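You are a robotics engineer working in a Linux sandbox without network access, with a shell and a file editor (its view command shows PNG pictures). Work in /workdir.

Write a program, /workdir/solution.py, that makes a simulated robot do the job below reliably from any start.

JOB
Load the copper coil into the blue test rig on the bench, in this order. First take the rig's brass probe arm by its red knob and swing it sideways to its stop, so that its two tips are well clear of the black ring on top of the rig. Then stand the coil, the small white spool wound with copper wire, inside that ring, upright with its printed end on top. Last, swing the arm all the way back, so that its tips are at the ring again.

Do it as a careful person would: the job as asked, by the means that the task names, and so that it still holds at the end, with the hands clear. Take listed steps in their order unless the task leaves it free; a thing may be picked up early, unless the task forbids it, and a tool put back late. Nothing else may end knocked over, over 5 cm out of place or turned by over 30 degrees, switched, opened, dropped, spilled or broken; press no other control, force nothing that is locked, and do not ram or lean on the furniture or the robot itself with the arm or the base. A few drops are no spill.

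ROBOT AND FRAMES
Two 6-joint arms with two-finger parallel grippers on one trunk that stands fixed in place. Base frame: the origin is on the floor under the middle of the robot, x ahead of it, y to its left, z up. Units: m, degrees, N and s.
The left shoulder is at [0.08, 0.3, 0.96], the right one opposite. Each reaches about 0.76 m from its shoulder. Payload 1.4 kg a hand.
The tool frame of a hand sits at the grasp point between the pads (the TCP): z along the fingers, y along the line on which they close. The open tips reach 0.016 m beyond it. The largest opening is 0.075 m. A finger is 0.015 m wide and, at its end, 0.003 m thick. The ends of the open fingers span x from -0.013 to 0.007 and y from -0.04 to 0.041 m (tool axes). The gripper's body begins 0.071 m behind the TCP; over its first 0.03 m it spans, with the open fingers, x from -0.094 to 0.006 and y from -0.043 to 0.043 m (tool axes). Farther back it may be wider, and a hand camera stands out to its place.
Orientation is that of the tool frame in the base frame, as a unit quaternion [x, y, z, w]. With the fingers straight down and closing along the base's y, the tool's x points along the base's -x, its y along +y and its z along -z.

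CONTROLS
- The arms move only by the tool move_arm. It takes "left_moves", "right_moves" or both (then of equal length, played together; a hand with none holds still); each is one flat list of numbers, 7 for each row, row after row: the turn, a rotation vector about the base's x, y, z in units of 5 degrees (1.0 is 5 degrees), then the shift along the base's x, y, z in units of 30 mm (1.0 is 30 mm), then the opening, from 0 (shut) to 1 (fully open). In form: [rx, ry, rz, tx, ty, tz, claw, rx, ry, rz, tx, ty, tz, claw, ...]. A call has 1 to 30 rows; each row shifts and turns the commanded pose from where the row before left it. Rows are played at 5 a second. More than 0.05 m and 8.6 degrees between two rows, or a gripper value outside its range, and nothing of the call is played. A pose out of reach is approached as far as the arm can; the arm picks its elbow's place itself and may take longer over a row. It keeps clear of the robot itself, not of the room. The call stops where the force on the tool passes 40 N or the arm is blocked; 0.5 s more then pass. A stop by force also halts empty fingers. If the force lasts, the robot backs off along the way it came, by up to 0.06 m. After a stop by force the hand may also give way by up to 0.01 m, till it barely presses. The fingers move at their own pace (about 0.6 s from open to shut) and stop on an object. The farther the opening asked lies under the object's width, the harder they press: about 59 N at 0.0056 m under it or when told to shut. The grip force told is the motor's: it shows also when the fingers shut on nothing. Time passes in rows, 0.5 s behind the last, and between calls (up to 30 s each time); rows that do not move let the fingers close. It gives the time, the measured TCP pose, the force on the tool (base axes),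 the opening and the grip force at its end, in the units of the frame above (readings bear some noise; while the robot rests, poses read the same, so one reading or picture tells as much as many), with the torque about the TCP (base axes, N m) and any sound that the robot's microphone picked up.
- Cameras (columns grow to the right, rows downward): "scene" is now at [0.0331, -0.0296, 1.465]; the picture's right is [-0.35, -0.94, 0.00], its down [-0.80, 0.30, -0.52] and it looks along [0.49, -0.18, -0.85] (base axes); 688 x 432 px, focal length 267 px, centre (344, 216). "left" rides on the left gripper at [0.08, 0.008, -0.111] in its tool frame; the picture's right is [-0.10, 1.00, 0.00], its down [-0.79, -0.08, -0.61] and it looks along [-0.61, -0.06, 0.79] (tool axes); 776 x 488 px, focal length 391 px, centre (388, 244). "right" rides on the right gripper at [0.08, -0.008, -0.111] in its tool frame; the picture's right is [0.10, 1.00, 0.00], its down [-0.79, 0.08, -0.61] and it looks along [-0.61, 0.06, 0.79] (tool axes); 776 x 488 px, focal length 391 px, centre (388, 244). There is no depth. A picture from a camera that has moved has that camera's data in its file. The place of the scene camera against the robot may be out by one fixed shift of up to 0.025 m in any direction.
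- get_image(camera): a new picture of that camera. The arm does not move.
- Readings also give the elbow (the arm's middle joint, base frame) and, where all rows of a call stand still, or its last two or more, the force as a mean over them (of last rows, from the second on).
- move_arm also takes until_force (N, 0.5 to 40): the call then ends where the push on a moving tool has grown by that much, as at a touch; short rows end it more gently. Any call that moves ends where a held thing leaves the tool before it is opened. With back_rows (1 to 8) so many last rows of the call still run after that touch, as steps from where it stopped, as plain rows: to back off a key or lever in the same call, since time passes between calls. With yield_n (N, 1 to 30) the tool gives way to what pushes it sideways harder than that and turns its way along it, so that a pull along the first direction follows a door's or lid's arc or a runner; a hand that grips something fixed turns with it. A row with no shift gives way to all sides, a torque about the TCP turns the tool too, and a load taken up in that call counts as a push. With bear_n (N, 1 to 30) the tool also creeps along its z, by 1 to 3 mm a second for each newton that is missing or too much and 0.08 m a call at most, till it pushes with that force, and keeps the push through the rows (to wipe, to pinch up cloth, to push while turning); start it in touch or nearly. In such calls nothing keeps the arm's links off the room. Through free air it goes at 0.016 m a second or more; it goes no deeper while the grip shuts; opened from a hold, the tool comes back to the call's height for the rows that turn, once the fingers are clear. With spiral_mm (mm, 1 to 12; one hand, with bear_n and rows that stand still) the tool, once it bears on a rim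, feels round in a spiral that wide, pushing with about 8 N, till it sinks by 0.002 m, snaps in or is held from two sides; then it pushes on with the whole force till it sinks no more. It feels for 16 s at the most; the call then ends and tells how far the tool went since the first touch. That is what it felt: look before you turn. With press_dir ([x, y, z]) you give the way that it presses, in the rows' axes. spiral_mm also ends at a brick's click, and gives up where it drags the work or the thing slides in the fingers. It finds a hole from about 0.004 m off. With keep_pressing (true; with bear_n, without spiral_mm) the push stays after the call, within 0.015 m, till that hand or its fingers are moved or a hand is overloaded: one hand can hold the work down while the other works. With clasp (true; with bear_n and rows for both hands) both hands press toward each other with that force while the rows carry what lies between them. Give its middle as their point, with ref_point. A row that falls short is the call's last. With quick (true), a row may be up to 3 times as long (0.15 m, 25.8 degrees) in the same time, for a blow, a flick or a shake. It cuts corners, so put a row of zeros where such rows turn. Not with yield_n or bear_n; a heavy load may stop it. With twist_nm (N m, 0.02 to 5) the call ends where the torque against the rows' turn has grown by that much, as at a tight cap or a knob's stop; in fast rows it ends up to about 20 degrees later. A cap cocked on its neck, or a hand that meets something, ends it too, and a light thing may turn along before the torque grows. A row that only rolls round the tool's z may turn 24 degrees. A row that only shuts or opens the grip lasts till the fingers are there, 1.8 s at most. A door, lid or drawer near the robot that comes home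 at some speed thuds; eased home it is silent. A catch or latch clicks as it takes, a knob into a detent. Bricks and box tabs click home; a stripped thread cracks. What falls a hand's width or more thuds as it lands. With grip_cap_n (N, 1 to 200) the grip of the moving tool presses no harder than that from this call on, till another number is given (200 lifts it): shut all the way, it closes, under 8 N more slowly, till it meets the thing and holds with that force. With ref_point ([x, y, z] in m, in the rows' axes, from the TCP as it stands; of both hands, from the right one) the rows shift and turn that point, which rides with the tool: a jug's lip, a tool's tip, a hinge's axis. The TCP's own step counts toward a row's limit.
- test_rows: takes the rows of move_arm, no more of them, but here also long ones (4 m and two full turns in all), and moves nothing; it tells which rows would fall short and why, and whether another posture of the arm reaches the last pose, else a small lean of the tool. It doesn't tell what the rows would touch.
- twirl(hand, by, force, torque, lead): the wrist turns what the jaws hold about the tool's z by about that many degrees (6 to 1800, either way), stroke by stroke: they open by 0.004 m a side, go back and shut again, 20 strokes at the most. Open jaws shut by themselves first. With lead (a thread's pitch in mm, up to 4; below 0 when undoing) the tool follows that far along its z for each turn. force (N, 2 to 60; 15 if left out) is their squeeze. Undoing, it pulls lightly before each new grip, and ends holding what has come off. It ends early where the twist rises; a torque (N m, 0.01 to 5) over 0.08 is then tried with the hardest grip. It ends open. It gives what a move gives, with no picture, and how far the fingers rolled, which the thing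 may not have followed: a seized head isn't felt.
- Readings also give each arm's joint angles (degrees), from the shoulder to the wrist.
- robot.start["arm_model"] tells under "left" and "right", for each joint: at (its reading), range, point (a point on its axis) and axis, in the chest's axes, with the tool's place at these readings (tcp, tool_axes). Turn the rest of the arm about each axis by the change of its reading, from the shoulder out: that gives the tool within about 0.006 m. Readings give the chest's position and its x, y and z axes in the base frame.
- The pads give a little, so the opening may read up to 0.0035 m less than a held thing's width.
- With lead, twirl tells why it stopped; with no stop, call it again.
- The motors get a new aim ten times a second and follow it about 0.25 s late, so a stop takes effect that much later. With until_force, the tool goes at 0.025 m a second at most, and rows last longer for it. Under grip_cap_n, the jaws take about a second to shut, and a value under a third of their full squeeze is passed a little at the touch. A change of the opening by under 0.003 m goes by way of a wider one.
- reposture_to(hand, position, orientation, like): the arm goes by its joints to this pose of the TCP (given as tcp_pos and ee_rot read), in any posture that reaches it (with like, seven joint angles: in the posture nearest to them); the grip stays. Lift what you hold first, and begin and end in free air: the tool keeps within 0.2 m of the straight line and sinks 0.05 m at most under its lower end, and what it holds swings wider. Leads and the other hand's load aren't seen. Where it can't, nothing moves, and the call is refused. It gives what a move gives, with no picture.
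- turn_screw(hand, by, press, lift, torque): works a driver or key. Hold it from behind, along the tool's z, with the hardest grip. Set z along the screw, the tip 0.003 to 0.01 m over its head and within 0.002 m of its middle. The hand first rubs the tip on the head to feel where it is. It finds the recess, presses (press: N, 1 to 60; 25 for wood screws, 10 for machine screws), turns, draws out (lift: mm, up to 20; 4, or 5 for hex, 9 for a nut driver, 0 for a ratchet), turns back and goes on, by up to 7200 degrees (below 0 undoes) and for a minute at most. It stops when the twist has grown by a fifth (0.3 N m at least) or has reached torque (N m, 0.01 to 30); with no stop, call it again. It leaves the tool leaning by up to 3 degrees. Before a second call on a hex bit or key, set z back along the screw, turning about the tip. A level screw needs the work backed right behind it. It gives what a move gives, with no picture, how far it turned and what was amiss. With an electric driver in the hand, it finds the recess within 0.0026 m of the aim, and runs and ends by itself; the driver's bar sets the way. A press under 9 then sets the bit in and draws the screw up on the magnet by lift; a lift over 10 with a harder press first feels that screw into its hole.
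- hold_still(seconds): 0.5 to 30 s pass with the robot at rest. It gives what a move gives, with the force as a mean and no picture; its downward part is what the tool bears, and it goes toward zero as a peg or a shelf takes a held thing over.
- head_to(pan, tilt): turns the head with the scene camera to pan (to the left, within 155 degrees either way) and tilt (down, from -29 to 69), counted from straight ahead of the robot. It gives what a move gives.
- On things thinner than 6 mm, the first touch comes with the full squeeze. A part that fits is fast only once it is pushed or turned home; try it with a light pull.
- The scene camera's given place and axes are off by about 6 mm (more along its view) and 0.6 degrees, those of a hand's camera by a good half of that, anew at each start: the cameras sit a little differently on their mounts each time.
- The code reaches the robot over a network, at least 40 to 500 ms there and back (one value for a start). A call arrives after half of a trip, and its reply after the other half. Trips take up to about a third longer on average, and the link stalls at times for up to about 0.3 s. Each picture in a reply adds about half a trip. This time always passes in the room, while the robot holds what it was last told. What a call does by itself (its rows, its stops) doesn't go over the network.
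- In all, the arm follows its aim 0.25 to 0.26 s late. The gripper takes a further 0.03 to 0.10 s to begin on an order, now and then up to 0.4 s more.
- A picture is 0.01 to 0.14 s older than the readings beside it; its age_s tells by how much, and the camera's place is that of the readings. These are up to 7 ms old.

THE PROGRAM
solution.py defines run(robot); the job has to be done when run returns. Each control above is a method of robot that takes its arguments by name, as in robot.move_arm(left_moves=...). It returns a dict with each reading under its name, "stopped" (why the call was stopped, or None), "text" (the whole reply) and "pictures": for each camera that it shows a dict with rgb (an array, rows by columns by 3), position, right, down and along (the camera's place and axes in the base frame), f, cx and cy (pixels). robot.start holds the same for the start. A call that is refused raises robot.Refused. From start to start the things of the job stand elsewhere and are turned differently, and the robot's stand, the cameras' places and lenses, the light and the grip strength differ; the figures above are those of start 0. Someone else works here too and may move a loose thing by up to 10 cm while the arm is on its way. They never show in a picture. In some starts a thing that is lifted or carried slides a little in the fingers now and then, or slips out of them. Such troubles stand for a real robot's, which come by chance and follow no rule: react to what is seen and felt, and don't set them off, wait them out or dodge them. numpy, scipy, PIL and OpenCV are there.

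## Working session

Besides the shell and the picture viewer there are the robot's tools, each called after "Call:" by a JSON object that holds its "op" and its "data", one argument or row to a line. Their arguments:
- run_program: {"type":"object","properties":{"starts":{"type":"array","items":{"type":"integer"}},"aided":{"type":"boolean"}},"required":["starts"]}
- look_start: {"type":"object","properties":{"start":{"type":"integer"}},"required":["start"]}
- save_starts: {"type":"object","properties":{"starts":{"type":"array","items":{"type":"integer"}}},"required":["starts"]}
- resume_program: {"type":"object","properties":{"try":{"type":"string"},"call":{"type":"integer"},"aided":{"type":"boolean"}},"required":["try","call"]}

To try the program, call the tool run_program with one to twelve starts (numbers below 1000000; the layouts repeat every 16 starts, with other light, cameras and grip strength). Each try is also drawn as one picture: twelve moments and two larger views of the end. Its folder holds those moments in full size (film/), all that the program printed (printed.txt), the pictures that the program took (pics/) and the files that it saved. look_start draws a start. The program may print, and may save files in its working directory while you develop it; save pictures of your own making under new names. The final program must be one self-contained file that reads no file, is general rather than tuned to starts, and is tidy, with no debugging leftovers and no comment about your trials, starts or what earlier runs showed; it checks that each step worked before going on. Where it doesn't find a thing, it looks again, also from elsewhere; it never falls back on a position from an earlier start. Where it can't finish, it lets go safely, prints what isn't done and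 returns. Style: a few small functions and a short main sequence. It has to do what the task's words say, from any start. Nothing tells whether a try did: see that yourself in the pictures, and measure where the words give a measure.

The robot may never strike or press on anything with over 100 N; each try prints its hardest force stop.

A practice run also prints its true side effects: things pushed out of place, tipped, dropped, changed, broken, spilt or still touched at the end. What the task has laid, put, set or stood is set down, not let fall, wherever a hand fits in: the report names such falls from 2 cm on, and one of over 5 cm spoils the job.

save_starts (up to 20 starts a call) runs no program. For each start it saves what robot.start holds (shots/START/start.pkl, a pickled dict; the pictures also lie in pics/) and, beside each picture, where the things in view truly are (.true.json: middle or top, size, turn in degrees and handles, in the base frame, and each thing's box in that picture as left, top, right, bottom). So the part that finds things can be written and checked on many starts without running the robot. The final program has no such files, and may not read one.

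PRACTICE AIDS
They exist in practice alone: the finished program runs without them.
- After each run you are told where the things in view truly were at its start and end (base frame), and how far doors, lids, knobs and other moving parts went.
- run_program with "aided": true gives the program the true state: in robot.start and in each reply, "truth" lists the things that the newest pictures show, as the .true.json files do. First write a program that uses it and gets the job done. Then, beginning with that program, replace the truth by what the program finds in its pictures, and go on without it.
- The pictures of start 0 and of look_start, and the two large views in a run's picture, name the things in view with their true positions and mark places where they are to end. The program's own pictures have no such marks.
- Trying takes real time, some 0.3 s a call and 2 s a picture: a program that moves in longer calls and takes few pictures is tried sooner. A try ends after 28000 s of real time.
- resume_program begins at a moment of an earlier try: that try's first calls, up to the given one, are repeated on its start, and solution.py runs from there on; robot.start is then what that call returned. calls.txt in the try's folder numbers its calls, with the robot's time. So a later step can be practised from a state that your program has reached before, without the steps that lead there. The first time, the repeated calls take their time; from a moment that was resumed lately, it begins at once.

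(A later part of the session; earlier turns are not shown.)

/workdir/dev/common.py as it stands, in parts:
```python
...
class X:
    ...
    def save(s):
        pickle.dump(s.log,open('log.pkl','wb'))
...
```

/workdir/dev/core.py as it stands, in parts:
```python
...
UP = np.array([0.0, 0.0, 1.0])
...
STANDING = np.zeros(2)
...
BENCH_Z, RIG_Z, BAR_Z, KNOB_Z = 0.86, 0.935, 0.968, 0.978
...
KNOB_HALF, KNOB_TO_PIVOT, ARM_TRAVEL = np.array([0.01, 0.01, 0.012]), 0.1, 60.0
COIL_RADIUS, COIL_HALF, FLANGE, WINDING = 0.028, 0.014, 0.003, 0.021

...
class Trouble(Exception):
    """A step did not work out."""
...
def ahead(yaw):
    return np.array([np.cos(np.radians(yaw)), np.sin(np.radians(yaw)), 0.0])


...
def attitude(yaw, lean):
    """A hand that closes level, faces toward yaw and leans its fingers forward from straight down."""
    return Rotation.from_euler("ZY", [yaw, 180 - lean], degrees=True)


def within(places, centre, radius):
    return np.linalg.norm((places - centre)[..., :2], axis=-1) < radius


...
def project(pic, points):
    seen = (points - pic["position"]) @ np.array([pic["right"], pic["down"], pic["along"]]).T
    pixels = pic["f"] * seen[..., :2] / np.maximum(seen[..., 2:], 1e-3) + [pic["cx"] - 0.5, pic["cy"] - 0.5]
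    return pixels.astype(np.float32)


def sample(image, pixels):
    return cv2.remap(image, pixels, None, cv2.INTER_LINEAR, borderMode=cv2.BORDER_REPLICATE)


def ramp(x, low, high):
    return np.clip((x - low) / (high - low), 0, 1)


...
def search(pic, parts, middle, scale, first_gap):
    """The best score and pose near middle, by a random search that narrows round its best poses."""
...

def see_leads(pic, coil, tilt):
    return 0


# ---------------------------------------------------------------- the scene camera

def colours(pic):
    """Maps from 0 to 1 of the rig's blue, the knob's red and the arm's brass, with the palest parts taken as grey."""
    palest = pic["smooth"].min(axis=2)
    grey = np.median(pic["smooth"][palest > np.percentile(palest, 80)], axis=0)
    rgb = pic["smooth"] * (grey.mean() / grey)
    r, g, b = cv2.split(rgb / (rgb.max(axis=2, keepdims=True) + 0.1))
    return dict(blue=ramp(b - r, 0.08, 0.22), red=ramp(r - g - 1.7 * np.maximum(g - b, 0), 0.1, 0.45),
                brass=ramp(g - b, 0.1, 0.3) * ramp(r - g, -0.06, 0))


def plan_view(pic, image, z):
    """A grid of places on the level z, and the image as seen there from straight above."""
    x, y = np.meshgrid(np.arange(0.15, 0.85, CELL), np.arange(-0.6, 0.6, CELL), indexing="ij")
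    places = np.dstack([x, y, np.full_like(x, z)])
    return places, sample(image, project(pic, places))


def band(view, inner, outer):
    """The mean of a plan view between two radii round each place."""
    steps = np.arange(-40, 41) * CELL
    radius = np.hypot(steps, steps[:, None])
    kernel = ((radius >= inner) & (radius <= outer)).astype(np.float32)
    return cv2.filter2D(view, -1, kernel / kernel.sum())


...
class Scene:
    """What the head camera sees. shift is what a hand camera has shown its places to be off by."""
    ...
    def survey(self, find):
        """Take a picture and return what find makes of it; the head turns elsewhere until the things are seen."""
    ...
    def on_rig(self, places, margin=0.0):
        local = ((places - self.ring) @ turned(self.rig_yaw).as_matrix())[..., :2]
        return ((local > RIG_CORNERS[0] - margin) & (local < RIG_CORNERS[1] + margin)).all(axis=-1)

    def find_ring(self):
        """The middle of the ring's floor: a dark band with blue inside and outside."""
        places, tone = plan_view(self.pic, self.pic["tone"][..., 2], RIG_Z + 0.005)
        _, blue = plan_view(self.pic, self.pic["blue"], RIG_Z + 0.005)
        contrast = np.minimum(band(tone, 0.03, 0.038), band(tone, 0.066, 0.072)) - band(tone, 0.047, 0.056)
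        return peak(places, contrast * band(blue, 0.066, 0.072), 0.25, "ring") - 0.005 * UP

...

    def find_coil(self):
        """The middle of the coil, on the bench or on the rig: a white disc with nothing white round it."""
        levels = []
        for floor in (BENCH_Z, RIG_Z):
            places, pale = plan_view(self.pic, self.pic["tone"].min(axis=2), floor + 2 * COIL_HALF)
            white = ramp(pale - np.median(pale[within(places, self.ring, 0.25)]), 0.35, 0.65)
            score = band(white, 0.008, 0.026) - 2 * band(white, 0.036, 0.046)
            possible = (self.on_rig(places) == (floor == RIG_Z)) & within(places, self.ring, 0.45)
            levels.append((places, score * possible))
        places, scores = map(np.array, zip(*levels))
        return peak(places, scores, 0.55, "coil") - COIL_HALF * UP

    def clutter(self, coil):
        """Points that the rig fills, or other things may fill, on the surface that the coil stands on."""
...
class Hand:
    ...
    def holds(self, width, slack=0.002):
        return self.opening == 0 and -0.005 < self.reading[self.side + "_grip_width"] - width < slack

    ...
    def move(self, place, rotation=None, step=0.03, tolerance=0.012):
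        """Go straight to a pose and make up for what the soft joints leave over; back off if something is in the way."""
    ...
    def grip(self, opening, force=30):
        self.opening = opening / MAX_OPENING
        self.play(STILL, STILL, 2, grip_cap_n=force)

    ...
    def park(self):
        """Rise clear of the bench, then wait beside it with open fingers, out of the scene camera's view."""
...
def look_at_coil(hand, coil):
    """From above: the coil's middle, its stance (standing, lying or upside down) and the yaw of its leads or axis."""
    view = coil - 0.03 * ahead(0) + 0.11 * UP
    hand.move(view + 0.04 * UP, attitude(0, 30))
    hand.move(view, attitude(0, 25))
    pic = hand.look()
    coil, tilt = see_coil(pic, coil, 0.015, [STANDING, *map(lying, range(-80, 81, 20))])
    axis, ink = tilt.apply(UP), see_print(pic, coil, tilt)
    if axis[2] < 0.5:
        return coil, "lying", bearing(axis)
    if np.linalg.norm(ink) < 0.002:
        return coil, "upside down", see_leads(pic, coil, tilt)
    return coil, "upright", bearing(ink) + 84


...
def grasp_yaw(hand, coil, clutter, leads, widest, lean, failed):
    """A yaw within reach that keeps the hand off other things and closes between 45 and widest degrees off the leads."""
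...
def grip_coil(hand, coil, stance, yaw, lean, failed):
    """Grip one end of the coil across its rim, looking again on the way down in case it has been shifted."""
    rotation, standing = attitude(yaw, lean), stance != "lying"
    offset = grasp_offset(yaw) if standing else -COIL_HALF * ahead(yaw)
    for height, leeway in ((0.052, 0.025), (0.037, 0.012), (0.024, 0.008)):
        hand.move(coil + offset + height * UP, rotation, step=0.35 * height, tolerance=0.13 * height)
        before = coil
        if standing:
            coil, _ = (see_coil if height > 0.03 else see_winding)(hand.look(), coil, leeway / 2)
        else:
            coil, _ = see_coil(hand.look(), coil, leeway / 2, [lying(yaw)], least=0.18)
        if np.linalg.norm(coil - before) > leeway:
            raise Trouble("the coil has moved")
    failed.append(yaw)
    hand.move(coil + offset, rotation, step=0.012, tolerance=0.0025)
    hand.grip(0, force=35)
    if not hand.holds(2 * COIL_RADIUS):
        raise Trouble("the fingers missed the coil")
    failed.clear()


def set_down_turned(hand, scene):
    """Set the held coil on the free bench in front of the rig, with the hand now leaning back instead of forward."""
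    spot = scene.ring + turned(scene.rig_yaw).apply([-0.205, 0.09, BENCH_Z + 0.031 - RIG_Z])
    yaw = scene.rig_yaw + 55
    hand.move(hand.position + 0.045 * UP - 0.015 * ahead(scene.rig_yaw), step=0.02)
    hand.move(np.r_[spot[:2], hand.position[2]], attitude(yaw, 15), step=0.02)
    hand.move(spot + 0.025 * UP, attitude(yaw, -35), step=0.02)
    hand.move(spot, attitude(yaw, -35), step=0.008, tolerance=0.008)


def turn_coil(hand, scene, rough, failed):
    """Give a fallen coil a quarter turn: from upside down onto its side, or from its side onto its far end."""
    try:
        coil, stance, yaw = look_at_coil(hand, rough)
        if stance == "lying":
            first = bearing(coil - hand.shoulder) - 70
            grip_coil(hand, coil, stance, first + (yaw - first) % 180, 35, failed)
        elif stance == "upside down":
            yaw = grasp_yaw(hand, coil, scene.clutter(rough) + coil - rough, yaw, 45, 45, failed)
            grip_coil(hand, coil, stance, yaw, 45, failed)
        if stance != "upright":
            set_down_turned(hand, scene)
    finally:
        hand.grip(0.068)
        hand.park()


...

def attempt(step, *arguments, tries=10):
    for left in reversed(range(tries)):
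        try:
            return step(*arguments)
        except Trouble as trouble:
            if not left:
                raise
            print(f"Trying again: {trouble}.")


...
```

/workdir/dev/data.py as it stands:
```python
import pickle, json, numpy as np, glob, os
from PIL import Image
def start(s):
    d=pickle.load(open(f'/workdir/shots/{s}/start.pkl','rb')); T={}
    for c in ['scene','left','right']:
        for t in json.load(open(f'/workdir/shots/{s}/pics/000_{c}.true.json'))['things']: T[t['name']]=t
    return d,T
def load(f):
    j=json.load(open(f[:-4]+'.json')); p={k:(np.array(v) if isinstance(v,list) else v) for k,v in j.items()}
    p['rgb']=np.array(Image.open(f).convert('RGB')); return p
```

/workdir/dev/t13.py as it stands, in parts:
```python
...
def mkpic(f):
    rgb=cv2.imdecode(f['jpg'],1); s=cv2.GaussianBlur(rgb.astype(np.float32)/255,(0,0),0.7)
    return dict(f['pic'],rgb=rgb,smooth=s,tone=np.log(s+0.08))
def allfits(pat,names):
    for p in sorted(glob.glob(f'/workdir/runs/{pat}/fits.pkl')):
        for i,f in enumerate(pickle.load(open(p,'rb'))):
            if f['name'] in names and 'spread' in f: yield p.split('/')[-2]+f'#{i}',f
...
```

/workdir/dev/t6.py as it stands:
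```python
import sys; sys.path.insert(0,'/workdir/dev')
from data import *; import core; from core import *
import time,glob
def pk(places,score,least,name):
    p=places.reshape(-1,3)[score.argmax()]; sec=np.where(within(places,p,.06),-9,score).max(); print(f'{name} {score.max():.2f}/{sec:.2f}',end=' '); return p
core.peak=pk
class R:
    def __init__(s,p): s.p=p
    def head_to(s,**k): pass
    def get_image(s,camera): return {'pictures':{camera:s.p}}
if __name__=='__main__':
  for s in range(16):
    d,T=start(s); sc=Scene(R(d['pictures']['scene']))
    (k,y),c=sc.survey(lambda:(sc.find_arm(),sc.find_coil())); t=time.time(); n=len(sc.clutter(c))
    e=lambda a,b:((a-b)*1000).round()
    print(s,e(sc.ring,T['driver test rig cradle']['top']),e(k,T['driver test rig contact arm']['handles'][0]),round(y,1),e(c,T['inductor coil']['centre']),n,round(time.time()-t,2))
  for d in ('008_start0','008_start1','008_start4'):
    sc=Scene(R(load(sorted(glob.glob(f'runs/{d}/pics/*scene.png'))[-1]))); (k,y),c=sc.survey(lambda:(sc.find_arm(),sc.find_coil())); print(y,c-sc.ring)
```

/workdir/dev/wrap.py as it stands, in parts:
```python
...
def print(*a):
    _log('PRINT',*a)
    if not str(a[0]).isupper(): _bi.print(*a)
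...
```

```bash
cd /workdir; cat > dev/brief.py <<'E'
import sys,re,glob
for d in sorted(glob.glob(f'/workdir/runs/{sys.argv[1]}')):
    print('==',d.split('/')[-1]); out=[]; last=None
    for l in open(d+'/dev.txt'):
        l=l.rstrip()
        if 'LOOK' in l or 'PRINT' in l: out.append('\n'+re.sub(r'\s+',' ',l)[:110])
        elif 'FIT coil' in l: out.append(' f'+re.search(r'#\d+',l)[0]+':'+re.search(r'score=(\S+)',l)[1])
        elif ' w=' in l:
            w=float(re.search(r'w=(\S+)',l)[1])
            if w<.066 and (last is None or last>.066 or abs(w-last)>.003): out.append(' GRIP'+re.search(r' yaw=\S+ lean=\S+',l)[0]+f' w={w}'+l[l.index('|'):][:34])
            if w>.066 and last is not None and last<.066: out.append(' REL'+l[l.index('|'):][:34])
            if 'out of reach' in l and w<.066: out.append(' (short)')
            last=w
    print(''.join(out))
E
python3 dev/brief.py '014_*'
```

```text
== 014_start1
 GRIP yaw=0 lean=15 w=0.0| [448, 16, 874] t0 y-66.0 a60 f#3:0.55
 LOOK upright -73 | [448, 16, 874] t0 y-66.0 a60 GRIP yaw=-12 lean=43 w=-12.0| [448, 16, 874] t0 y-66.0 a60 f#4:0.57 f#5:0.58 f#6:0.78 REL| [370, 44, 931] t28 y-2.0 a60 GRIP yaw=0 lean=50 w=0.0| [372, 51, 888] t90 y-36.0 a60 f#8:0.52
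 LOOK lying -125 | [372, 51, 888] t90 y-36.0 a60 REL| [372, 51, 888] t90 y-36.0 a60 f#9:0.37 f#10:0.33 f#11:0.27 GRIP yaw=-10 lean=33 w=-10.0| [368, 2, 928] t91 y-102.0 a60 GRIP yaw=0 lean=51 w=0.0| [372, 9, 888] t90 y-102.0 a60 f#13:0.44
 LOOK lying 166 | [372, 9, 888] t90 y-102.0 a60 GRIP yaw=-13 lean=34 w=-13.0| [372, 9, 888] t90 y-102.0 a60 GRIP yaw=-14 lean=34 w=-14.0| [372, 9, 888] t90 y-102.0 a60 f#14:0.38 f#15:0.37 f#16:0.33 GRIP yaw=0 lean=51 w=0.0| [371, 12, 888] t90 y-103.0 a60
PRINT turn: the fingers missed the coil f#18:0.45
 LOOK lying 165 | [371, 12, 888] t90 y-103.0 a60 GRIP yaw=-14 lean=34 w=-14.0| [371, 12, 888] t90 y-103.0 a60 GRIP yaw=-15 lean=35 w=-15.0| [371, 12, 888] t90 y-103.0 a60 f#19:0.38 f#20:0.36 f#21:0.34 GRIP yaw=0 lean=51 w=0.0| [367, 18, 887] t90 y-105.0 a60
PRINT turn: the fingers missed the coil f#23:0.45
 LOOK lying 164 | [367, 18, 887] t90 y-105.0 a60 GRIP yaw=-15 lean=33 w=-15.0| [367, 18, 887] t90 y-105.0 a60 GRIP yaw=-16 lean=35 w=-16.0| [367, 18, 887] t90 y-105.0 a60 f#24:0.37 f#25:0.34 f#26:0.31 REL| [360, 24, 888] t90 y-105.0 a60
PRINT turn: the fingers missed the coil GRIP yaw=-1 lean=30 w=-1.0| [360, 24, 888] t90 y-105.0 a60 GRIP yaw=-0 lean=25 w=-0.0| [360, 24, 888] t90 y-105.0 a60 f#28:0.45
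 LOOK lying 164 | [360, 24, 888] t90 y-105.0 a60 GRIP yaw=-15 lean=34 w=-15.0| [360, 24, 888] t90 y-105.0 a60 GRIP yaw=-16 lean=35 w=-16.0| [360, 24, 888] t90 y-105.0 a60 f#29:0.37 f#30:0.33 f#31:0.31 REL| [356, 27, 888] t90 y-104.0 a60
PRINT turn: the fingers missed the coil GRIP yaw=-1 lean=31 w=-1.0| [356, 27, 888] t90 y-104.0 a60 GRIP yaw=-0 lean=25 w=-0.0| [356, 27, 888] t90 y-104.0 a60 f#33:0.44
 LOOK lying 165 | [356, 27, 888] t90 y-104.0 a60 GRIP yaw=-15 lean=34 w=-15.0| [356, 27, 888] t90 y-104.0 a60 f#34:0.37 GRIP yaw=-16 lean=36 w=-16.0| [356, 27, 888] t90 y-104.0 a60 f#35:0.33 f#36:0.32 GRIP yaw=-15 lean=35 w=-15.0| [357, 28, 888] t91 y-104.0 a60 GRIP yaw=-16 lean=34 w=-16.0| [356, 28, 888] t90 y-106.0 a60 GRIP yaw=0 lean=51 w=0.0| [356, 28, 888] t90 y-106.0 a60
PRINT turn: the fingers missed the coil f#38:0.46
 LOOK lying 163 | [356, 28, 888] t90 y-106.0 a60 GRIP yaw=-16 lean=34 w=-16.0| [356, 28, 888] t90 y-106.0 a60 f#39:0.37 GRIP yaw=-17 lean=35 w=-17.0| [356, 28, 888] t90 y-106.0 a60 f#40:0.32 f#41:0.30 GRIP yaw=0 lean=51 w=0.0| [352, 38, 888] t90 y-106.0 a60
PRINT turn: the fingers missed the coil
== 014_start10
 GRIP yaw=-0 lean=14 w=-0.0| [370, 140, 874] t0 y165.0 a60 GRIP yaw=-1 lean=50 w=-1.0| [370, 140, 874] t0 y165.0 a60 GRIP yaw=-0 lean=30 w=-0.0| [370, 140, 874] t0 y165.0 a60 f#3:0.46
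 LOOK upright 165 | [370, 140, 874] t0 y165.0 a60 GRIP yaw=-6 lean=44 w=-6.0| [370, 140, 874] t0 y165.0 a60 f#4:0.45 f#5:0.47 f#6:0.82 REL| [390, 180, 933] t27 y-138.0 a60 GRIP yaw=0 lean=50 w=0.0| [388, 190, 888] t90 y144.0 a60 GRIP yaw=-1 lean=31 w=-1.0| [388, 190, 888] t90 y144.0 a60 GRIP yaw=-0 lean=25 w=-0.0| [388, 190, 888] t90 y144.0 a60 f#8:0.49
 LOOK lying -124 | [388, 190, 888] t90 y144.0 a60 REL| [388, 190, 888] t90 y144.0 a60 f#9:0.35 f#10:0.29 f#11:0.21 GRIP yaw=0 lean=50 w=0.0| [439, 196, 874] t180 y94.0 a60
PRINT Trying again: the left hand was stopped: stopped in row 5 (left hand): the held thing left the tool; the f#13:0.48
 LOOK upside down 94 | [439, 196, 874] t180 y94.0 a60 GRIP yaw=-41 lean=45 w=-41.0| [449, 259, 874] t180 y96.0 a60 f#14:0.07 GRIP yaw=-42 lean=44 w=-42.0| [449, 259, 874] t180 y96.0 a60 GRIP yaw=-0 lean=50 w=-0.0| [449, 259, 874] t180 y96.0 a60
PRINT turn: the hand camera does not see the coil f#16:0.43
 LOOK upside down 96 | [449, 259, 874] t180 y96.0 a60 REL| [449, 259, 874] t180 y96.0 a60 f#17:0.45 f#18:0.44 f#19:0.83 GRIP yaw=-0 lean=50 w=-0.0| [391, 188, 887] t90 y145.0 a60 f#21:0.49
 LOOK lying -124 | [391, 188, 887] t90 y145.0 a60 REL| [391, 188, 887] t90 y145.0 a60 f#22:0.33 f#23:0.28 f#24:0.20 GRIP yaw=-0 lean=50 w=-0.0| [398, 196, 874] t0 y-164.0 a60
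== 014_start5
 GRIP yaw=0 lean=14 w=0.0| [372, -39, 874] t0 y32.0 a60 GRIP yaw=-1 lean=15 w=-1.0| [372, -39, 874] t0 y32.0 a60 REL| [372, -39, 874] t0 y32.0 a60 GRIP yaw=0 lean=31 w=0.0| [372, -39, 874] t0 y32.0 a60 f#3:0.52
 LOOK upright 19 | [372, -39, 874] t0 y32.0 a60 GRIP yaw=-26 lean=44 w=-26.0| [372, -39, 874] t0 y32.0 a60 f#4:0.57 f#5:0.55 f#6:0.89 REL| [346, 43, 935] t29 y118.0 a60 GRIP yaw=0 lean=50 w=0.0| [349, 54, 888] t90 y144.0 a60 GRIP yaw=-1 lean=31 w=-1.0| [349, 54, 888] t90 y144.0 a60 GRIP yaw=-0 lean=25 w=-0.0| [349, 54, 888] t90 y144.0 a60 f#8:0.45
 LOOK lying -132 | [349, 54, 888] t90 y144.0 a60 REL| [349, 54, 888] t90 y144.0 a60 f#9:0.38 f#10:0.32 f#11:0.28 GRIP yaw=-54 lean=34 w=-54.0| [362, -53, 934] t90 y40.0 a60 GRIP yaw=-55 lean=36 w=-55.0| [372, -54, 888] t90 y40.0 a60 GRIP yaw=0 lean=51 w=0.0| [346, -76, 888] t90 y40.0 a60 f#13:0.51
 LOOK lying 124 | [346, -76, 888] t90 y40.0 a60 GRIP yaw=-56 lean=34 w=-56.0| [346, -76, 888] t90 y40.0 a60 f#14:0.35 GRIP yaw=-57 lean=35 w=-57.0| [346, -76, 888] t90 y40.0 a60 f#15:0.32 GRIP yaw=-56 lean=35 w=-56.0| [346, -76, 888] t90 y40.0 a60 f#16:0.28 REL| [353, 55, 942] t109 y136.0 a60 GRIP yaw=-0 lean=50 w=-0.0| [355, 63, 874] t180 y120.0 a60 f#18:0.47
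 LOOK upside down 120 | [355, 63, 874] t180 y120.0 a60 GRIP yaw=-14 lean=44 w=-14.0| [355, 63, 874] t180 y120.0 a60 f#19:0.48 f#20:0.48 f#21:0.79 REL| [347, 43, 931] t152 y-172.0 a60 GRIP yaw=-0 lean=50 w=-0.0| [353, 52, 888] t90 y146.0 a60 f#23:0.44
 LOOK lying -128 | [353, 52, 888] t90 y146.0 a60 REL| [353, 52, 888] t90 y146.0 a60 f#24:0.38 f#25:0.31 f#26:0.25 GRIP yaw=0 lean=49 w=0.0| [353, 59, 874] t0 y99.0 a60
== 014_start7
 GRIP yaw=-0 lean=14 w=-0.0| [373, 102, 874] t0 y-132.0 a60 f#3:0.45
 LOOK upright 225 | [373, 102, 874] t0 y-132.0 a60 GRIP yaw=-14 lean=44 w=-14.0| [419, 40, 874] t0 y-129.0 a60 f#4:0.36 GRIP yaw=0 lean=51 w=0.0| [419, 40, 874] t0 y-129.0 a60
PRINT Trying again: the coil has moved. f#6:0.48
 LOOK upright 228 | [419, 40, 874] t0 y-129.0 a60 f#7:0.52 f#8:0.52 f#9:0.88 GRIP yaw=-1 lean=43 w=-1.0| [400, 44, 907] t2 y-129.0 a60 GRIP yaw=0 lean=45 w=0.0| [404, 40, 917] t1 y-129.0 a60 REL| [379, 175, 935] t26 y-69.0 a60 GRIP yaw=-0 lean=50 w=-0.0| [384, 185, 887] t90 y-30.0 a60 f#11:0.50
 LOOK lying -120 | [384, 185, 887] t90 y-30.0 a60 REL| [384, 185, 887] t90 y-30.0 a60 f#12:0.29 f#13:0.25 f#14:0.19 GRIP yaw=0 lean=51 w=0.0| [375, 62, 887] t90 y-81.0 a60 f#16:0.35 REL| [375, 62, 887] t90 y-81.0 a60
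PRINT turn: the hand camera does not see the coil GRIP yaw=-1 lean=31 w=-1.0| [375, 62, 887] t90 y-81.0 a60 GRIP yaw=-0 lean=26 w=-0.0| [375, 62, 887] t90 y-81.0 a60 f#18:0.34
PRINT turn: the hand camera does not see the coil GRIP yaw=-1 lean=32 w=-1.0| [375, 62, 887] t90 y-81.0 a60 GRIP yaw=-0 lean=26 w=-0.0| [375, 62, 887] t90 y-81.0 a60 f#20:0.35
PRINT turn: the hand camera does not see the coil f#22:0.35
PRINT turn: the hand camera does not see the coil f#24:0.35
PRINT turn: the hand camera does not see the coil f#26:0.34 REL| [375, 62, 887] t90 y-81.0 a60
PRINT turn: the hand camera does not see the coil
```

```bash
cd /workdir; sed -i "s/re.search(r'w=(\\\\S+)',l)/re.search(r' w=(\\\\S+)',l)/" dev/brief.py; grep -n "w=(" dev/brief.py; grep -A9 "#16 " runs/014_start1/dev.txt | cut -c1-170; echo; grep -A6 "#21 " runs/014_start1/dev.txt | cut -c1-170; echo; grep -A10 "#11 " runs/014_start10/dev.txt | cut -c1-170;echo; grep -A13 "#24 " runs/014_start10/dev.txt | cut -c1-170; echo; grep -A12 "#26 " runs/014_start5/dev.txt | cut -c1-170; python3 dev/ov.py pics/o1.png 14.1:13,16,21,41 14.10:11,13,16,24 14.7:14,16 14.5:13,18
```

```text
9:            w=float(re.search(r' w=(\S+)',l)[1])
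   FIT coil #16 at=[376, 10, 888] d=[-1, -1, 0] tilt=[-19, -90] score=0.33 | [372, 9, 888] t90 y-102.0 a60
66 t=119.2 l n=3 p=[364, 14, 888] yaw=-14 lean=35 F=[0, 0, 2] w=0.0749 | [372, 9, 888] t90 y-102.0 a60
67 t=121.0 l n=2 p=[364, 13, 886] yaw=-14 lean=35 F=[1, -1, 1] w=0.0659 | [373, 10, 887] t90 y-102.0 a60
68 t=122.7 l n=2 p=[364, 14, 885] yaw=-14 lean=35 F=[-2, 3, 1] w=0.068 | [373, 10, 887] t90 y-102.0 a60
69 t=124.5 l n=5 p=[334, 21, 1021] yaw=-14 lean=33 F=[0, 2, -3] w=0.068 | [371, 12, 888] t90 y-103.0 a60
70 t=127.8 l n=12 p=[330, 360, 1127] yaw=0 lean=51 F=[-1, 2, 0] w=0.075 | [371, 12, 888] t90 y-103.0 a60
PRINT turn: the fingers missed the coil
   PEAK ring at=[574, -40, 940] score=0.66 second=0.22 | [371, 12, 888] t90 y-103.0 a60
   PEAK coil at=[364, 20, 888] score=0.21 second=0.12 | [371, 12, 888] t90 y-103.0 a60
   SCENEERR None

   FIT coil #21 at=[375, 14, 888] d=[0, 0, 0] tilt=[-21, -89] score=0.34 | [371, 12, 888] t90 y-103.0 a60
84 t=150.2 l n=3 p=[361, 17, 888] yaw=-15 lean=35 F=[1, -2, 2] w=0.075 | [371, 12, 888] t90 y-103.0 a60
85 t=152.2 l n=2 p=[362, 18, 887] yaw=-15 lean=35 F=[0, -1, 2] w=0.0662 | [371, 13, 887] t90 y-103.0 a60
86 t=153.9 l n=2 p=[361, 17, 886] yaw=-15 lean=35 F=[0, 0, 2] w=0.0678 | [371, 13, 887] t90 y-104.0 a60
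87 t=155.7 l n=5 p=[333, 26, 1019] yaw=-15 lean=34 F=[0, 1, -4] w=0.0678 | [367, 18, 887] t90 y-105.0 a60
88 t=158.8 l n=12 p=[329, 361, 1125] yaw=0 lean=51 F=[-1, -2, -4] w=0.0749 | [367, 18, 887] t90 y-105.0 a60
PRINT turn: the fingers missed the coil

   FIT coil #11 at=[390, 186, 892] d=[0, 0, 0] tilt=[75, -54] score=0.21 | [388, 190, 888] t90 y144.0 a60
42 t=76.8 l n=3 p=[382, 174, 892] yaw=56 lean=35 F=[0, 1, 3] w=0.0747 | [388, 190, 888] t90 y144.0 a60
43 t=79.1 l n=2 p=[382, 174, 890] yaw=56 lean=35 F=[-1, 1, 1] w=0.0537 | [388, 191, 887] t90 y146.0 a60
44 t=80.4 l n=2 p=[379, 178, 922] yaw=56 lean=35 F=[1, -1, -2] w=0.0483 | [379, 186, 888] t90 y146.0 a60
45 t=82.1 l n=8 p=[396, 138, 945] yaw=41 lean=39 F=[1, -1, 3] w=0.0018 | [404, 153, 897] t81 y-125.0 a60 stopped in row 5 (left hand): the held thing left the tool; the c
46 t=83.7 l n=2 p=[394, 138, 943] yaw=41 lean=39 F=[1, -3, 1] w=0.0684 | [439, 196, 874] t180 y94.0 a60
47 t=85.2 l n=3 p=[378, 129, 1026] yaw=41 lean=38 F=[-3, 5, -4] w=0.0684 | [439, 196, 874] t180 y94.0 a60
48 t=87.8 l n=9 p=[332, 358, 1123] yaw=0 lean=50 F=[-2, -4, -5] w=0.0744 | [439, 196, 874] t180 y94.0 a60
PRINT Trying again: the left hand was stopped: stopped in row 5 (left hand): the held thing left the tool; the commanded pose is now the measured one.
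   PEAK ring at=[594, 92, 940] score=0.74 second=0.19 | [439, 196, 874] t180 y94.0 a60
   PEAK coil at=[434, 186, 888] score=0.89 second=0.20 | [439, 196, 874] t180 y94.0 a60

   FIT coil #24 at=[393, 183, 891] d=[-1, -1, 0] tilt=[76, -52] score=0.20 | [391, 188, 887] t90 y145.0 a60
91 t=177.9 l n=2 p=[385, 171, 891] yaw=56 lean=35 F=[0, 1, 2] w=0.075 | [391, 188, 887] t90 y145.0 a60
92 t=180.4 l n=2 p=[384, 172, 888] yaw=56 lean=35 F=[-1, 2, 1] w=0.054 | [390, 189, 887] t90 y145.0 a60
93 t=181.9 l n=3 p=[367, 173, 924] yaw=56 lean=35 F=[4, -2, -3] w=0.054 | [373, 190, 922] t90 y145.0 a60
94 t=183.9 l n=6 p=[390, 184, 929] yaw=55 lean=15 F=[-4, 1, -2] w=0.054 | [395, 197, 925] t70 y163.0 a60
95 t=187.5 l n=13 p=[394, 188, 916] yaw=54 lean=-34 F=[1, 0, -1] w=0.054 | [401, 193, 907] t21 y-171.0 a60
96 t=189.2 l n=4 p=[392, 186, 894] yaw=54 lean=-35 F=[1, -1, 0] w=0.054 | [399, 191, 885] t20 y-171.0 a60
97 t=190.6 l n=2 p=[390, 184, 894] yaw=54 lean=-36 F=[-4, 0, 0] w=0.0678 | [398, 196, 874] t0 y-164.0 a60
98 t=193.2 l n=9 p=[374, 161, 1024] yaw=54 lean=14 F=[-3, 2, -4] w=0.0678 | [398, 196, 874] t0 y-164.0 a60
99 t=196.2 l n=11 p=[329, 359, 1125] yaw=-0 lean=50 F=[1, -1, 1] w=0.075 | [398, 196, 874] t0 y-164.0 a60
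   PEAK ring at=[594, 92, 940] score=0.73 second=0.19 | [398, 196, 874] t0 y-164.0 a60
   PEAK coil at=[398, 186, 888] score=0.97 second=0.19 | [398, 196, 874] t0 y-164.0 a60
   SCENEERR [0, -10, 0]

   FIT coil #26 at=[352, 50, 892] d=[0, -1, 0] tilt=[72, -59] score=0.25 | [353, 52, 888] t90 y146.0 a60
112 t=210.5 l n=3 p=[344, 38, 894] yaw=51 lean=35 F=[1, 0, 2] w=0.0748 | [353, 52, 888] t90 y146.0 a60
113 t=212.4 l n=2 p=[343, 39, 890] yaw=51 lean=35 F=[-2, 4, -2] w=0.0542 | [352, 53, 887] t90 y146.0 a60
114 t=213.7 l n=3 p=[327, 41, 924] yaw=51 lean=36 F=[3, -5, -2] w=0.0542 | [336, 55, 920] t91 y146.0 a60
115 t=215.7 l n=6 p=[344, 48, 926] yaw=55 lean=15 F=[0, -1, -1] w=0.0542 | [352, 60, 921] t70 y131.0 a60
116 t=219.0 l n=13 p=[346, 51, 921] yaw=56 lean=-34 F=[-5, 0, -1] w=0.0542 | [353, 58, 912] t21 y105.0 a60
117 t=220.5 l n=4 p=[345, 50, 892] yaw=55 lean=-35 F=[-1, 0, 1] w=0.0542 | [353, 57, 883] t20 y104.0 a60
118 t=221.8 l n=2 p=[345, 49, 892] yaw=55 lean=-35 F=[0, -1, 1] w=0.0683 | [353, 59, 874] t0 y99.0 a60
119 t=224.2 l n=9 p=[332, 32, 1004] yaw=55 lean=5 F=[-2, 3, -3] w=0.0683 | [353, 59, 874] t0 y99.0 a60 left hand out of reach, approached as far as the arm can: row 8 (ro
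120 t=227.4 l n=12 p=[330, 358, 1119] yaw=0 lean=49 F=[-1, -3, -3] w=0.075 | [353, 59, 874] t0 y99.0 a60
   PEAK ring at=[550, -40, 940] score=0.71 second=0.16 | [353, 59, 874] t0 y99.0 a60
   PEAK coil at=[350, 70, 888] score=0.98 second=0.18 | [353, 59, 874] t0 y99.0 a60
   SCENEERR [-3, 11, 0]
```

View /workdir/pics/o1.png

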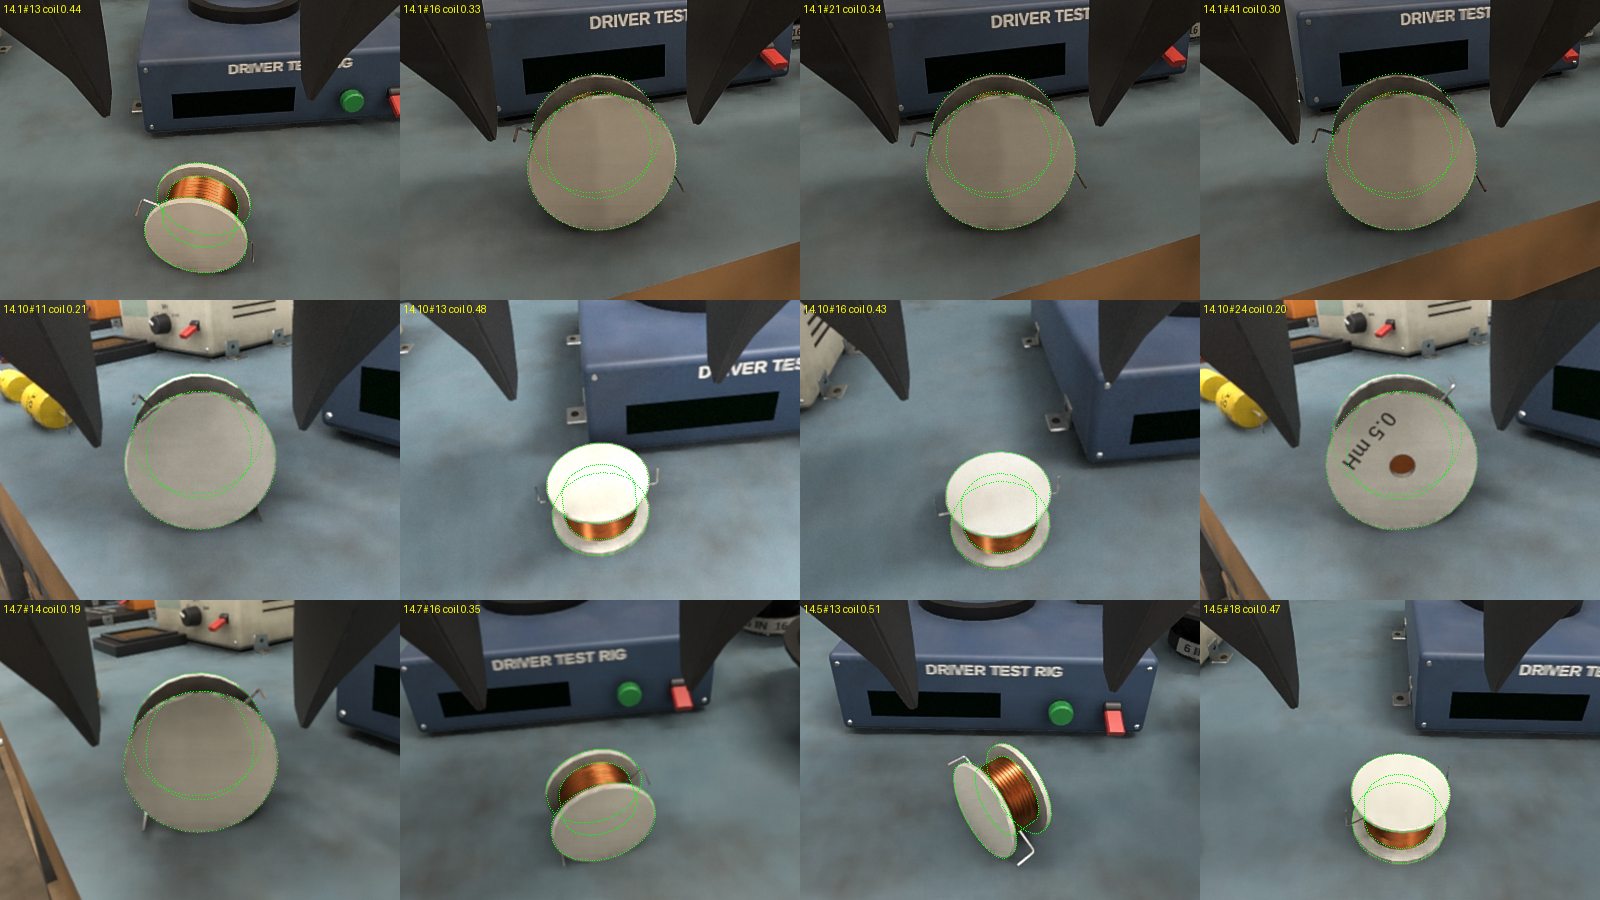

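```bash
cd /workdir; cat > dev/t20.py <<'E'
import sys; sys.path.insert(0,'/workdir/dev')
from t13 import *
from PIL import Image
def scenes(pat):
    seen=set()
    for p in sorted(glob.glob(f'/workdir/runs/{pat}/fits.pkl')):
        for i,f in enumerate(pickle.load(open(p,'rb'))):
            if f['name']=='scene':
                t=f['truth']['inductor coil']; key=(p,t['tilt']//45,int(t['yaw'])//20)
                if key in seen: continue
                seen.add(key); yield p.split('/')[-2]+f'#{i}',f,t
if __name__=='__main__':
    ims=[]
    for lab,f,t in scenes('01[3-9]_*'):
        if 45<t['tilt']<135:
            im=cv2.imdecode(f['jpg'],1); u,v=project(f['pic'],f['c']).round().astype(int)
            ims.append(cv2.resize(im[v-30:v+30,u-30:u+30],(180,180),interpolation=cv2.INTER_CUBIC))
    while len(ims)%6: ims.append(ims[0]*0)
    Image.fromarray(np.vstack([np.hstack(ims[i:i+6]) for i in range(0,len(ims),6)])).save('/workdir/pics/o1.png')
E
python3 dev/t20.py; cat dev/t17.py | head -50
```

```text
import sys; sys.path.insert(0,'/workdir/dev')
from t6 import *
core.peak=lambda places,score,least,name:places.reshape(-1,3)[score.argmax()]
L=[]; core.print=lambda *a:L.append(a[1:])
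for d in sorted(glob.glob('runs/009*')+glob.glob('runs/01*')):
    out=[]; L.clear()
    for f in sorted(glob.glob(d+'/pics/*scene.png'))[1:8:2]:
        sc=Scene(R(load(f))); out.append(sc.survey(sc.find_arm)[1])
    print(d,np.round(out,1))
```

View /workdir/pics/o1.png

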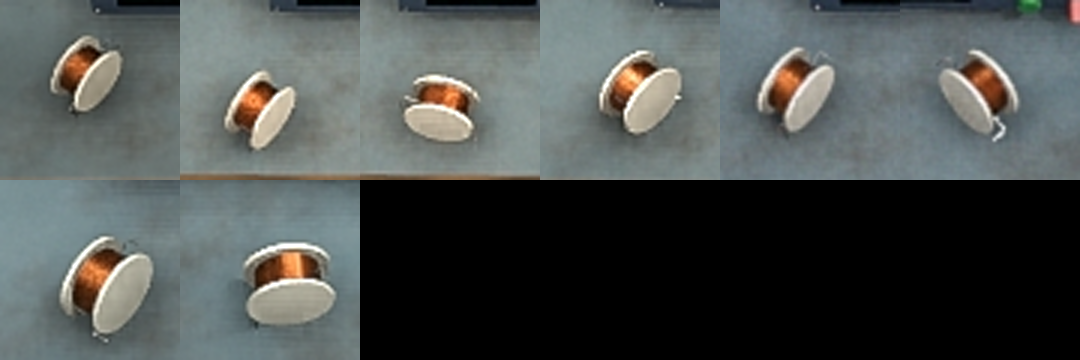

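```bash
cd /workdir; python3 - <<'E'
s=open('dev/core.py').read()
def rep(a,b):
    global s
    assert s.count(a)==1,(a,s.count(a))
    s=s.replace(a,b)
rep('''"""Maps from 0 to 1 of the rig's blue, the knob's red and the arm's brass, with the palest parts taken as grey."""''',
    '''"""Maps from 0 to 1 of the rig's blue, the knob's red, brass and copper, with the palest parts taken as grey."""''')
rep('''brass=ramp(g - b, 0.1, 0.3) * ramp(r - g, -0.06, 0))''','''brass=ramp(g - b, 0.1, 0.3) * ramp(r - g, -0.06, 0),
                copper=ramp(r - g, 0.12, 0.25) * ramp(g - b, 0.03, 0.1) * ramp(r - g - 0.8 * (g - b), 0, 0.1))''')
rep('''    def find_coil(self):
        """The middle of the coil, on the bench or on the rig: a white disc with nothing white round it."""''','''    def find_coil(self):
        """The coil, on the bench or on the rig: a lone white disc or, if it lies on its side, a patch of copper."""''')
rep('''            score = band(white, 0.008, 0.026) - 2 * band(white, 0.036, 0.046)
''','''            _, copper = plan_view(self.pic, self.pic["copper"], floor + 2 * COIL_HALF)
            disc = band(white, 0.008, 0.026) - 2 * band(white, 0.036, 0.046)
            patch = band(copper, 0, 0.015) - 3 * band(copper, 0.03, 0.045)
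            score = np.maximum(disc, 0.7 * np.tanh(2.5 * patch))
''')
rep('''def see_leads(pic, coil, tilt):
    return 0
''','''def see_leads(pic, coil, tilt):
    """The yaw of the two thin wires that stand up beside a coil that is upside down."""
    sides = np.array([ahead(yaw) for yaw in range(360)])
    wires = LEAD_RADIUS * sides[:, None] + np.linspace(0, 0.011, 12)[:, None] * UP
    tone = pic["tone"][..., 1]
    thin = np.minimum(np.abs(tone - cv2.medianBlur(tone, 5)), 0.1)
    score = sample(thin, project(pic, coil + wires @ tilt.as_matrix().T)).mean(axis=1)
    return int(np.argmax(score[:180] + score[180:]))
''')
rep("COIL_RADIUS, COIL_HALF, FLANGE, WINDING = 0.028, 0.014, 0.003, 0.021","COIL_RADIUS, COIL_HALF, FLANGE, WINDING, LEAD_RADIUS = 0.028, 0.014, 0.003, 0.021, 0.0345")
open('dev/core.py','w').write(s)
E
cat > dev/t21.py <<'E'
import sys; sys.path.insert(0,'/workdir/dev')
from t20 import *
from data import load
def cop(pic,ring):
    out=[]
    for floor in (BENCH_Z,RIG_Z):
        places,c=plan_view(pic,pic['copper'],floor+.028); sc=Scene(None); sc.ring=ring
        s=(band(c,0,.015)-3*band(c,.03,.045))*((sc.on_rig(places)==(floor==RIG_Z))&within(places,ring,.45))
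        out.append((places,s))
    return map(np.array,zip(*out))
for lab,f,t in scenes('01[3-9]_*'):
    pic=mkpic(f); pic.update(colours(pic)); P,S=cop(pic,f['ring']); near=within(P,f['c'],.04)
    a=np.where(near,S,-1); b=np.where(near,-1,S)
    print(lab,t['tilt'],f"true {a.max():.2f}",((P.reshape(-1,3)[a.argmax()]-f['c'])*1000).round(),f'other {b.max():.2f}',(P.reshape(-1,3)[b.argmax()]-f['ring']).round(2))
w=[]
for d in sorted(glob.glob('/workdir/runs/01[01]_*')):
    for fn in sorted(glob.glob(d+'/pics/*scene.png'))[1:8:3]:
        p=load(fn); s=cv2.GaussianBlur(p['rgb'].astype(np.float32)/255,(0,0),.7); p.update(smooth=s,tone=np.log(s+.08)); p.update(colours(p))
        sc=Scene(None); sc.pic=p; ring=sc.find_ring(); P,S=cop(p,ring); w.append((round(float(S.max()),2),(P.reshape(-1,3)[S.argmax()]-ring).round(2).tolist()))
print(sorted(w)[::-1][:8])
for lab,f in allfits('01[1-9]_*',('coil',)):
    t=f['truth'].get('inductor coil')
    if t and t['tilt']>170 and f['spread']>.014:
        print(lab,see_leads(mkpic(f),f['c'],Rotation.from_rotvec(f['rv'])),t['yaw']%180)
E
python3 dev/t21.py
```

```text
013_start0#2 0 true 0.02 [-8. -2. 14.] other 0.27 [ 0.03 -0.22 -0.05]
013_start0#7 90 true 0.73 [24. 13.  0.] other 0.39 [-0.17  0.1  -0.05]
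014_start1#2 0 true 0.01 [-38.   6.  14.] other 0.38 [ 0.03 -0.44 -0.05]
014_start1#7 90 true 0.73 [-10.  11.   0.] other 0.38 [ 0.03 -0.44 -0.05]
014_start1#12 90 true 0.70 [-4.  7.  0.] other 0.38 [ 0.03 -0.44 -0.05]
014_start10#2 0 true 0.02 [-10. -12.  14.] other 0.41 [ 0.03 -0.45 -0.05]
014_start10#7 90 true 0.58 [10.  2.  0.] other 0.42 [ 0.03 -0.45 -0.05]
014_start10#12 180 true 0.17 [-27. -18.  14.] other 0.43 [ 0.03 -0.45 -0.05]
014_start10#25 0 true 0.13 [-24. -18.  14.] other 0.43 [ 0.03 -0.45 -0.05]
014_start5#2 0 true 0.00 [-14.   7.  14.] other 0.23 [ 0.03 -0.23 -0.05]
014_start5#7 90 true 0.74 [ 7. 18.  0.] other 0.23 [ 0.03 -0.23 -0.05]
014_start5#12 90 true 0.73 [8. 4. 0.] other 0.24 [ 0.03 -0.23 -0.05]
014_start5#17 180 true 0.00 [ 1. 17. 14.] other 0.23 [ 0.03 -0.23 -0.05]
014_start5#27 0 true 0.00 [-13.   9.  14.] other 0.23 [ 0.03 -0.23 -0.05]
014_start7#2 0 true 0.03 [-21. -12.  14.] other 0.46 [ 0.04 -0.45 -0.05]
014_start7#10 90 true 0.74 [-2. -3.  1.] other 0.45 [ 0.04 -0.45 -0.05]
014_start7#15 90 true 0.71 [  3. -10.   1.] other 0.45 [ 0.04 -0.45 -0.05]
[(0.59, [-0.04, 0.0, 0.03]), (0.56, [-0.04, -0.0, 0.03]), (0.55, [-0.04, 0.0, 0.03]), (0.55, [-0.04, 0.0, 0.03]), (0.51, [-0.04, 0.0, 0.03]), (0.5, [-0.03, -0.0, 0.03]), (0.5, [-0.04, 0.0, 0.03]), (0.5, [-0.04, -0.0, 0.03])]
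011_start106#10 107 106.0
014_start10#13 96 94.0
014_start10#16 99 96.0
014_start5#18 115 120.0
```

```bash
cd /workdir; python3 - <<'E'
s=open('dev/core.py').read()
def rep(a,b):
    global s
    assert s.count(a)==1,(a,s.count(a))
    s=s.replace(a,b)
rep('''            score = np.maximum(disc, 0.7 * np.tanh(2.5 * patch))
''','')
rep('''within(places, self.ring, 0.45)
            levels.append((places, score * possible))''','''within(places, self.ring, 0.42)
            levels.append((places, np.maximum(disc, 1.2 * patch) * possible))''')
rep('''[STANDING, *map(lying, range(-80, 81, 20))])''','''[STANDING, *map(lying, range(-80, 81, 20))], least=0.27)''')
rep('least=0.18','least=0.15')
rep('''    if not hand.holds(2 * COIL_RADIUS):
        raise Trouble("the fingers missed the coil")''','''    if not hand.holds(2 * COIL_RADIUS, slack=0.002 if standing else 0.015):
        raise Trouble("the fingers missed the coil")''')
rep("% 180, 35, failed)","% 180, 25, failed)")
rep("BENCH_Z + 0.031 - RIG_Z","BENCH_Z + 0.033 - RIG_Z")
rep("tries=10","tries=12")
open('dev/core.py','w').write(s)
E
cat > dev/prelude.py <<'E'


# ================= dev prelude: drop the coil so that it falls over =================
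_load=load_coil; _first=[1]; _fc=Scene.find_coil
def _fc2(s):
    t=np.array(_T['inductor coil']['centre'])
    _FITS.append(dict(name='scene',pic={k:s.pic[k] for k in('position','right','down','along','f','cx','cy')},jpg=cv2.imencode('.png',s.pic['rgb'])[1],ring=s.ring,truth=dict(_T),c=t,rv=np.zeros(3),solids=[],score=0))
    return _fc(s)
Scene.find_coil=_fc2
def load_coil(hands,scene,failed):
    hand=hands[0]; rng=np.random.default_rng(int(1e4*hands[1].robot.start['left_tcp_pos'][2]+1e4*scene.ring[1]))
    if _first:
        rough=scene.survey(scene.find_coil)
        try:
            coil,stance,leads=look_at_coil(hand,rough)
            yaw=grasp_yaw(hand,coil,scene.clutter(rough)+coil-rough,leads,90,45,failed)
            grip_coil(hand,coil,stance,yaw,45,failed); _first.clear()
            hand.move(hand.position+.09*UP-.015*ahead(0))
            hand.move(np.r_[scene.ring[:2]+[-.19,rng.uniform(-.05,.08)],.97],attitude(rng.uniform(-50,0),rng.uniform(85,95)),tolerance=.1)
        finally:
            hand.grip(0.075); hand.park()
    _load(hands,scene,failed)
E
cat dev/core.py dev/wrap.py dev/prelude.py > solution.py; python3 -c "import solution"; rm -f dev.txt
```

```text
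(no output)
```

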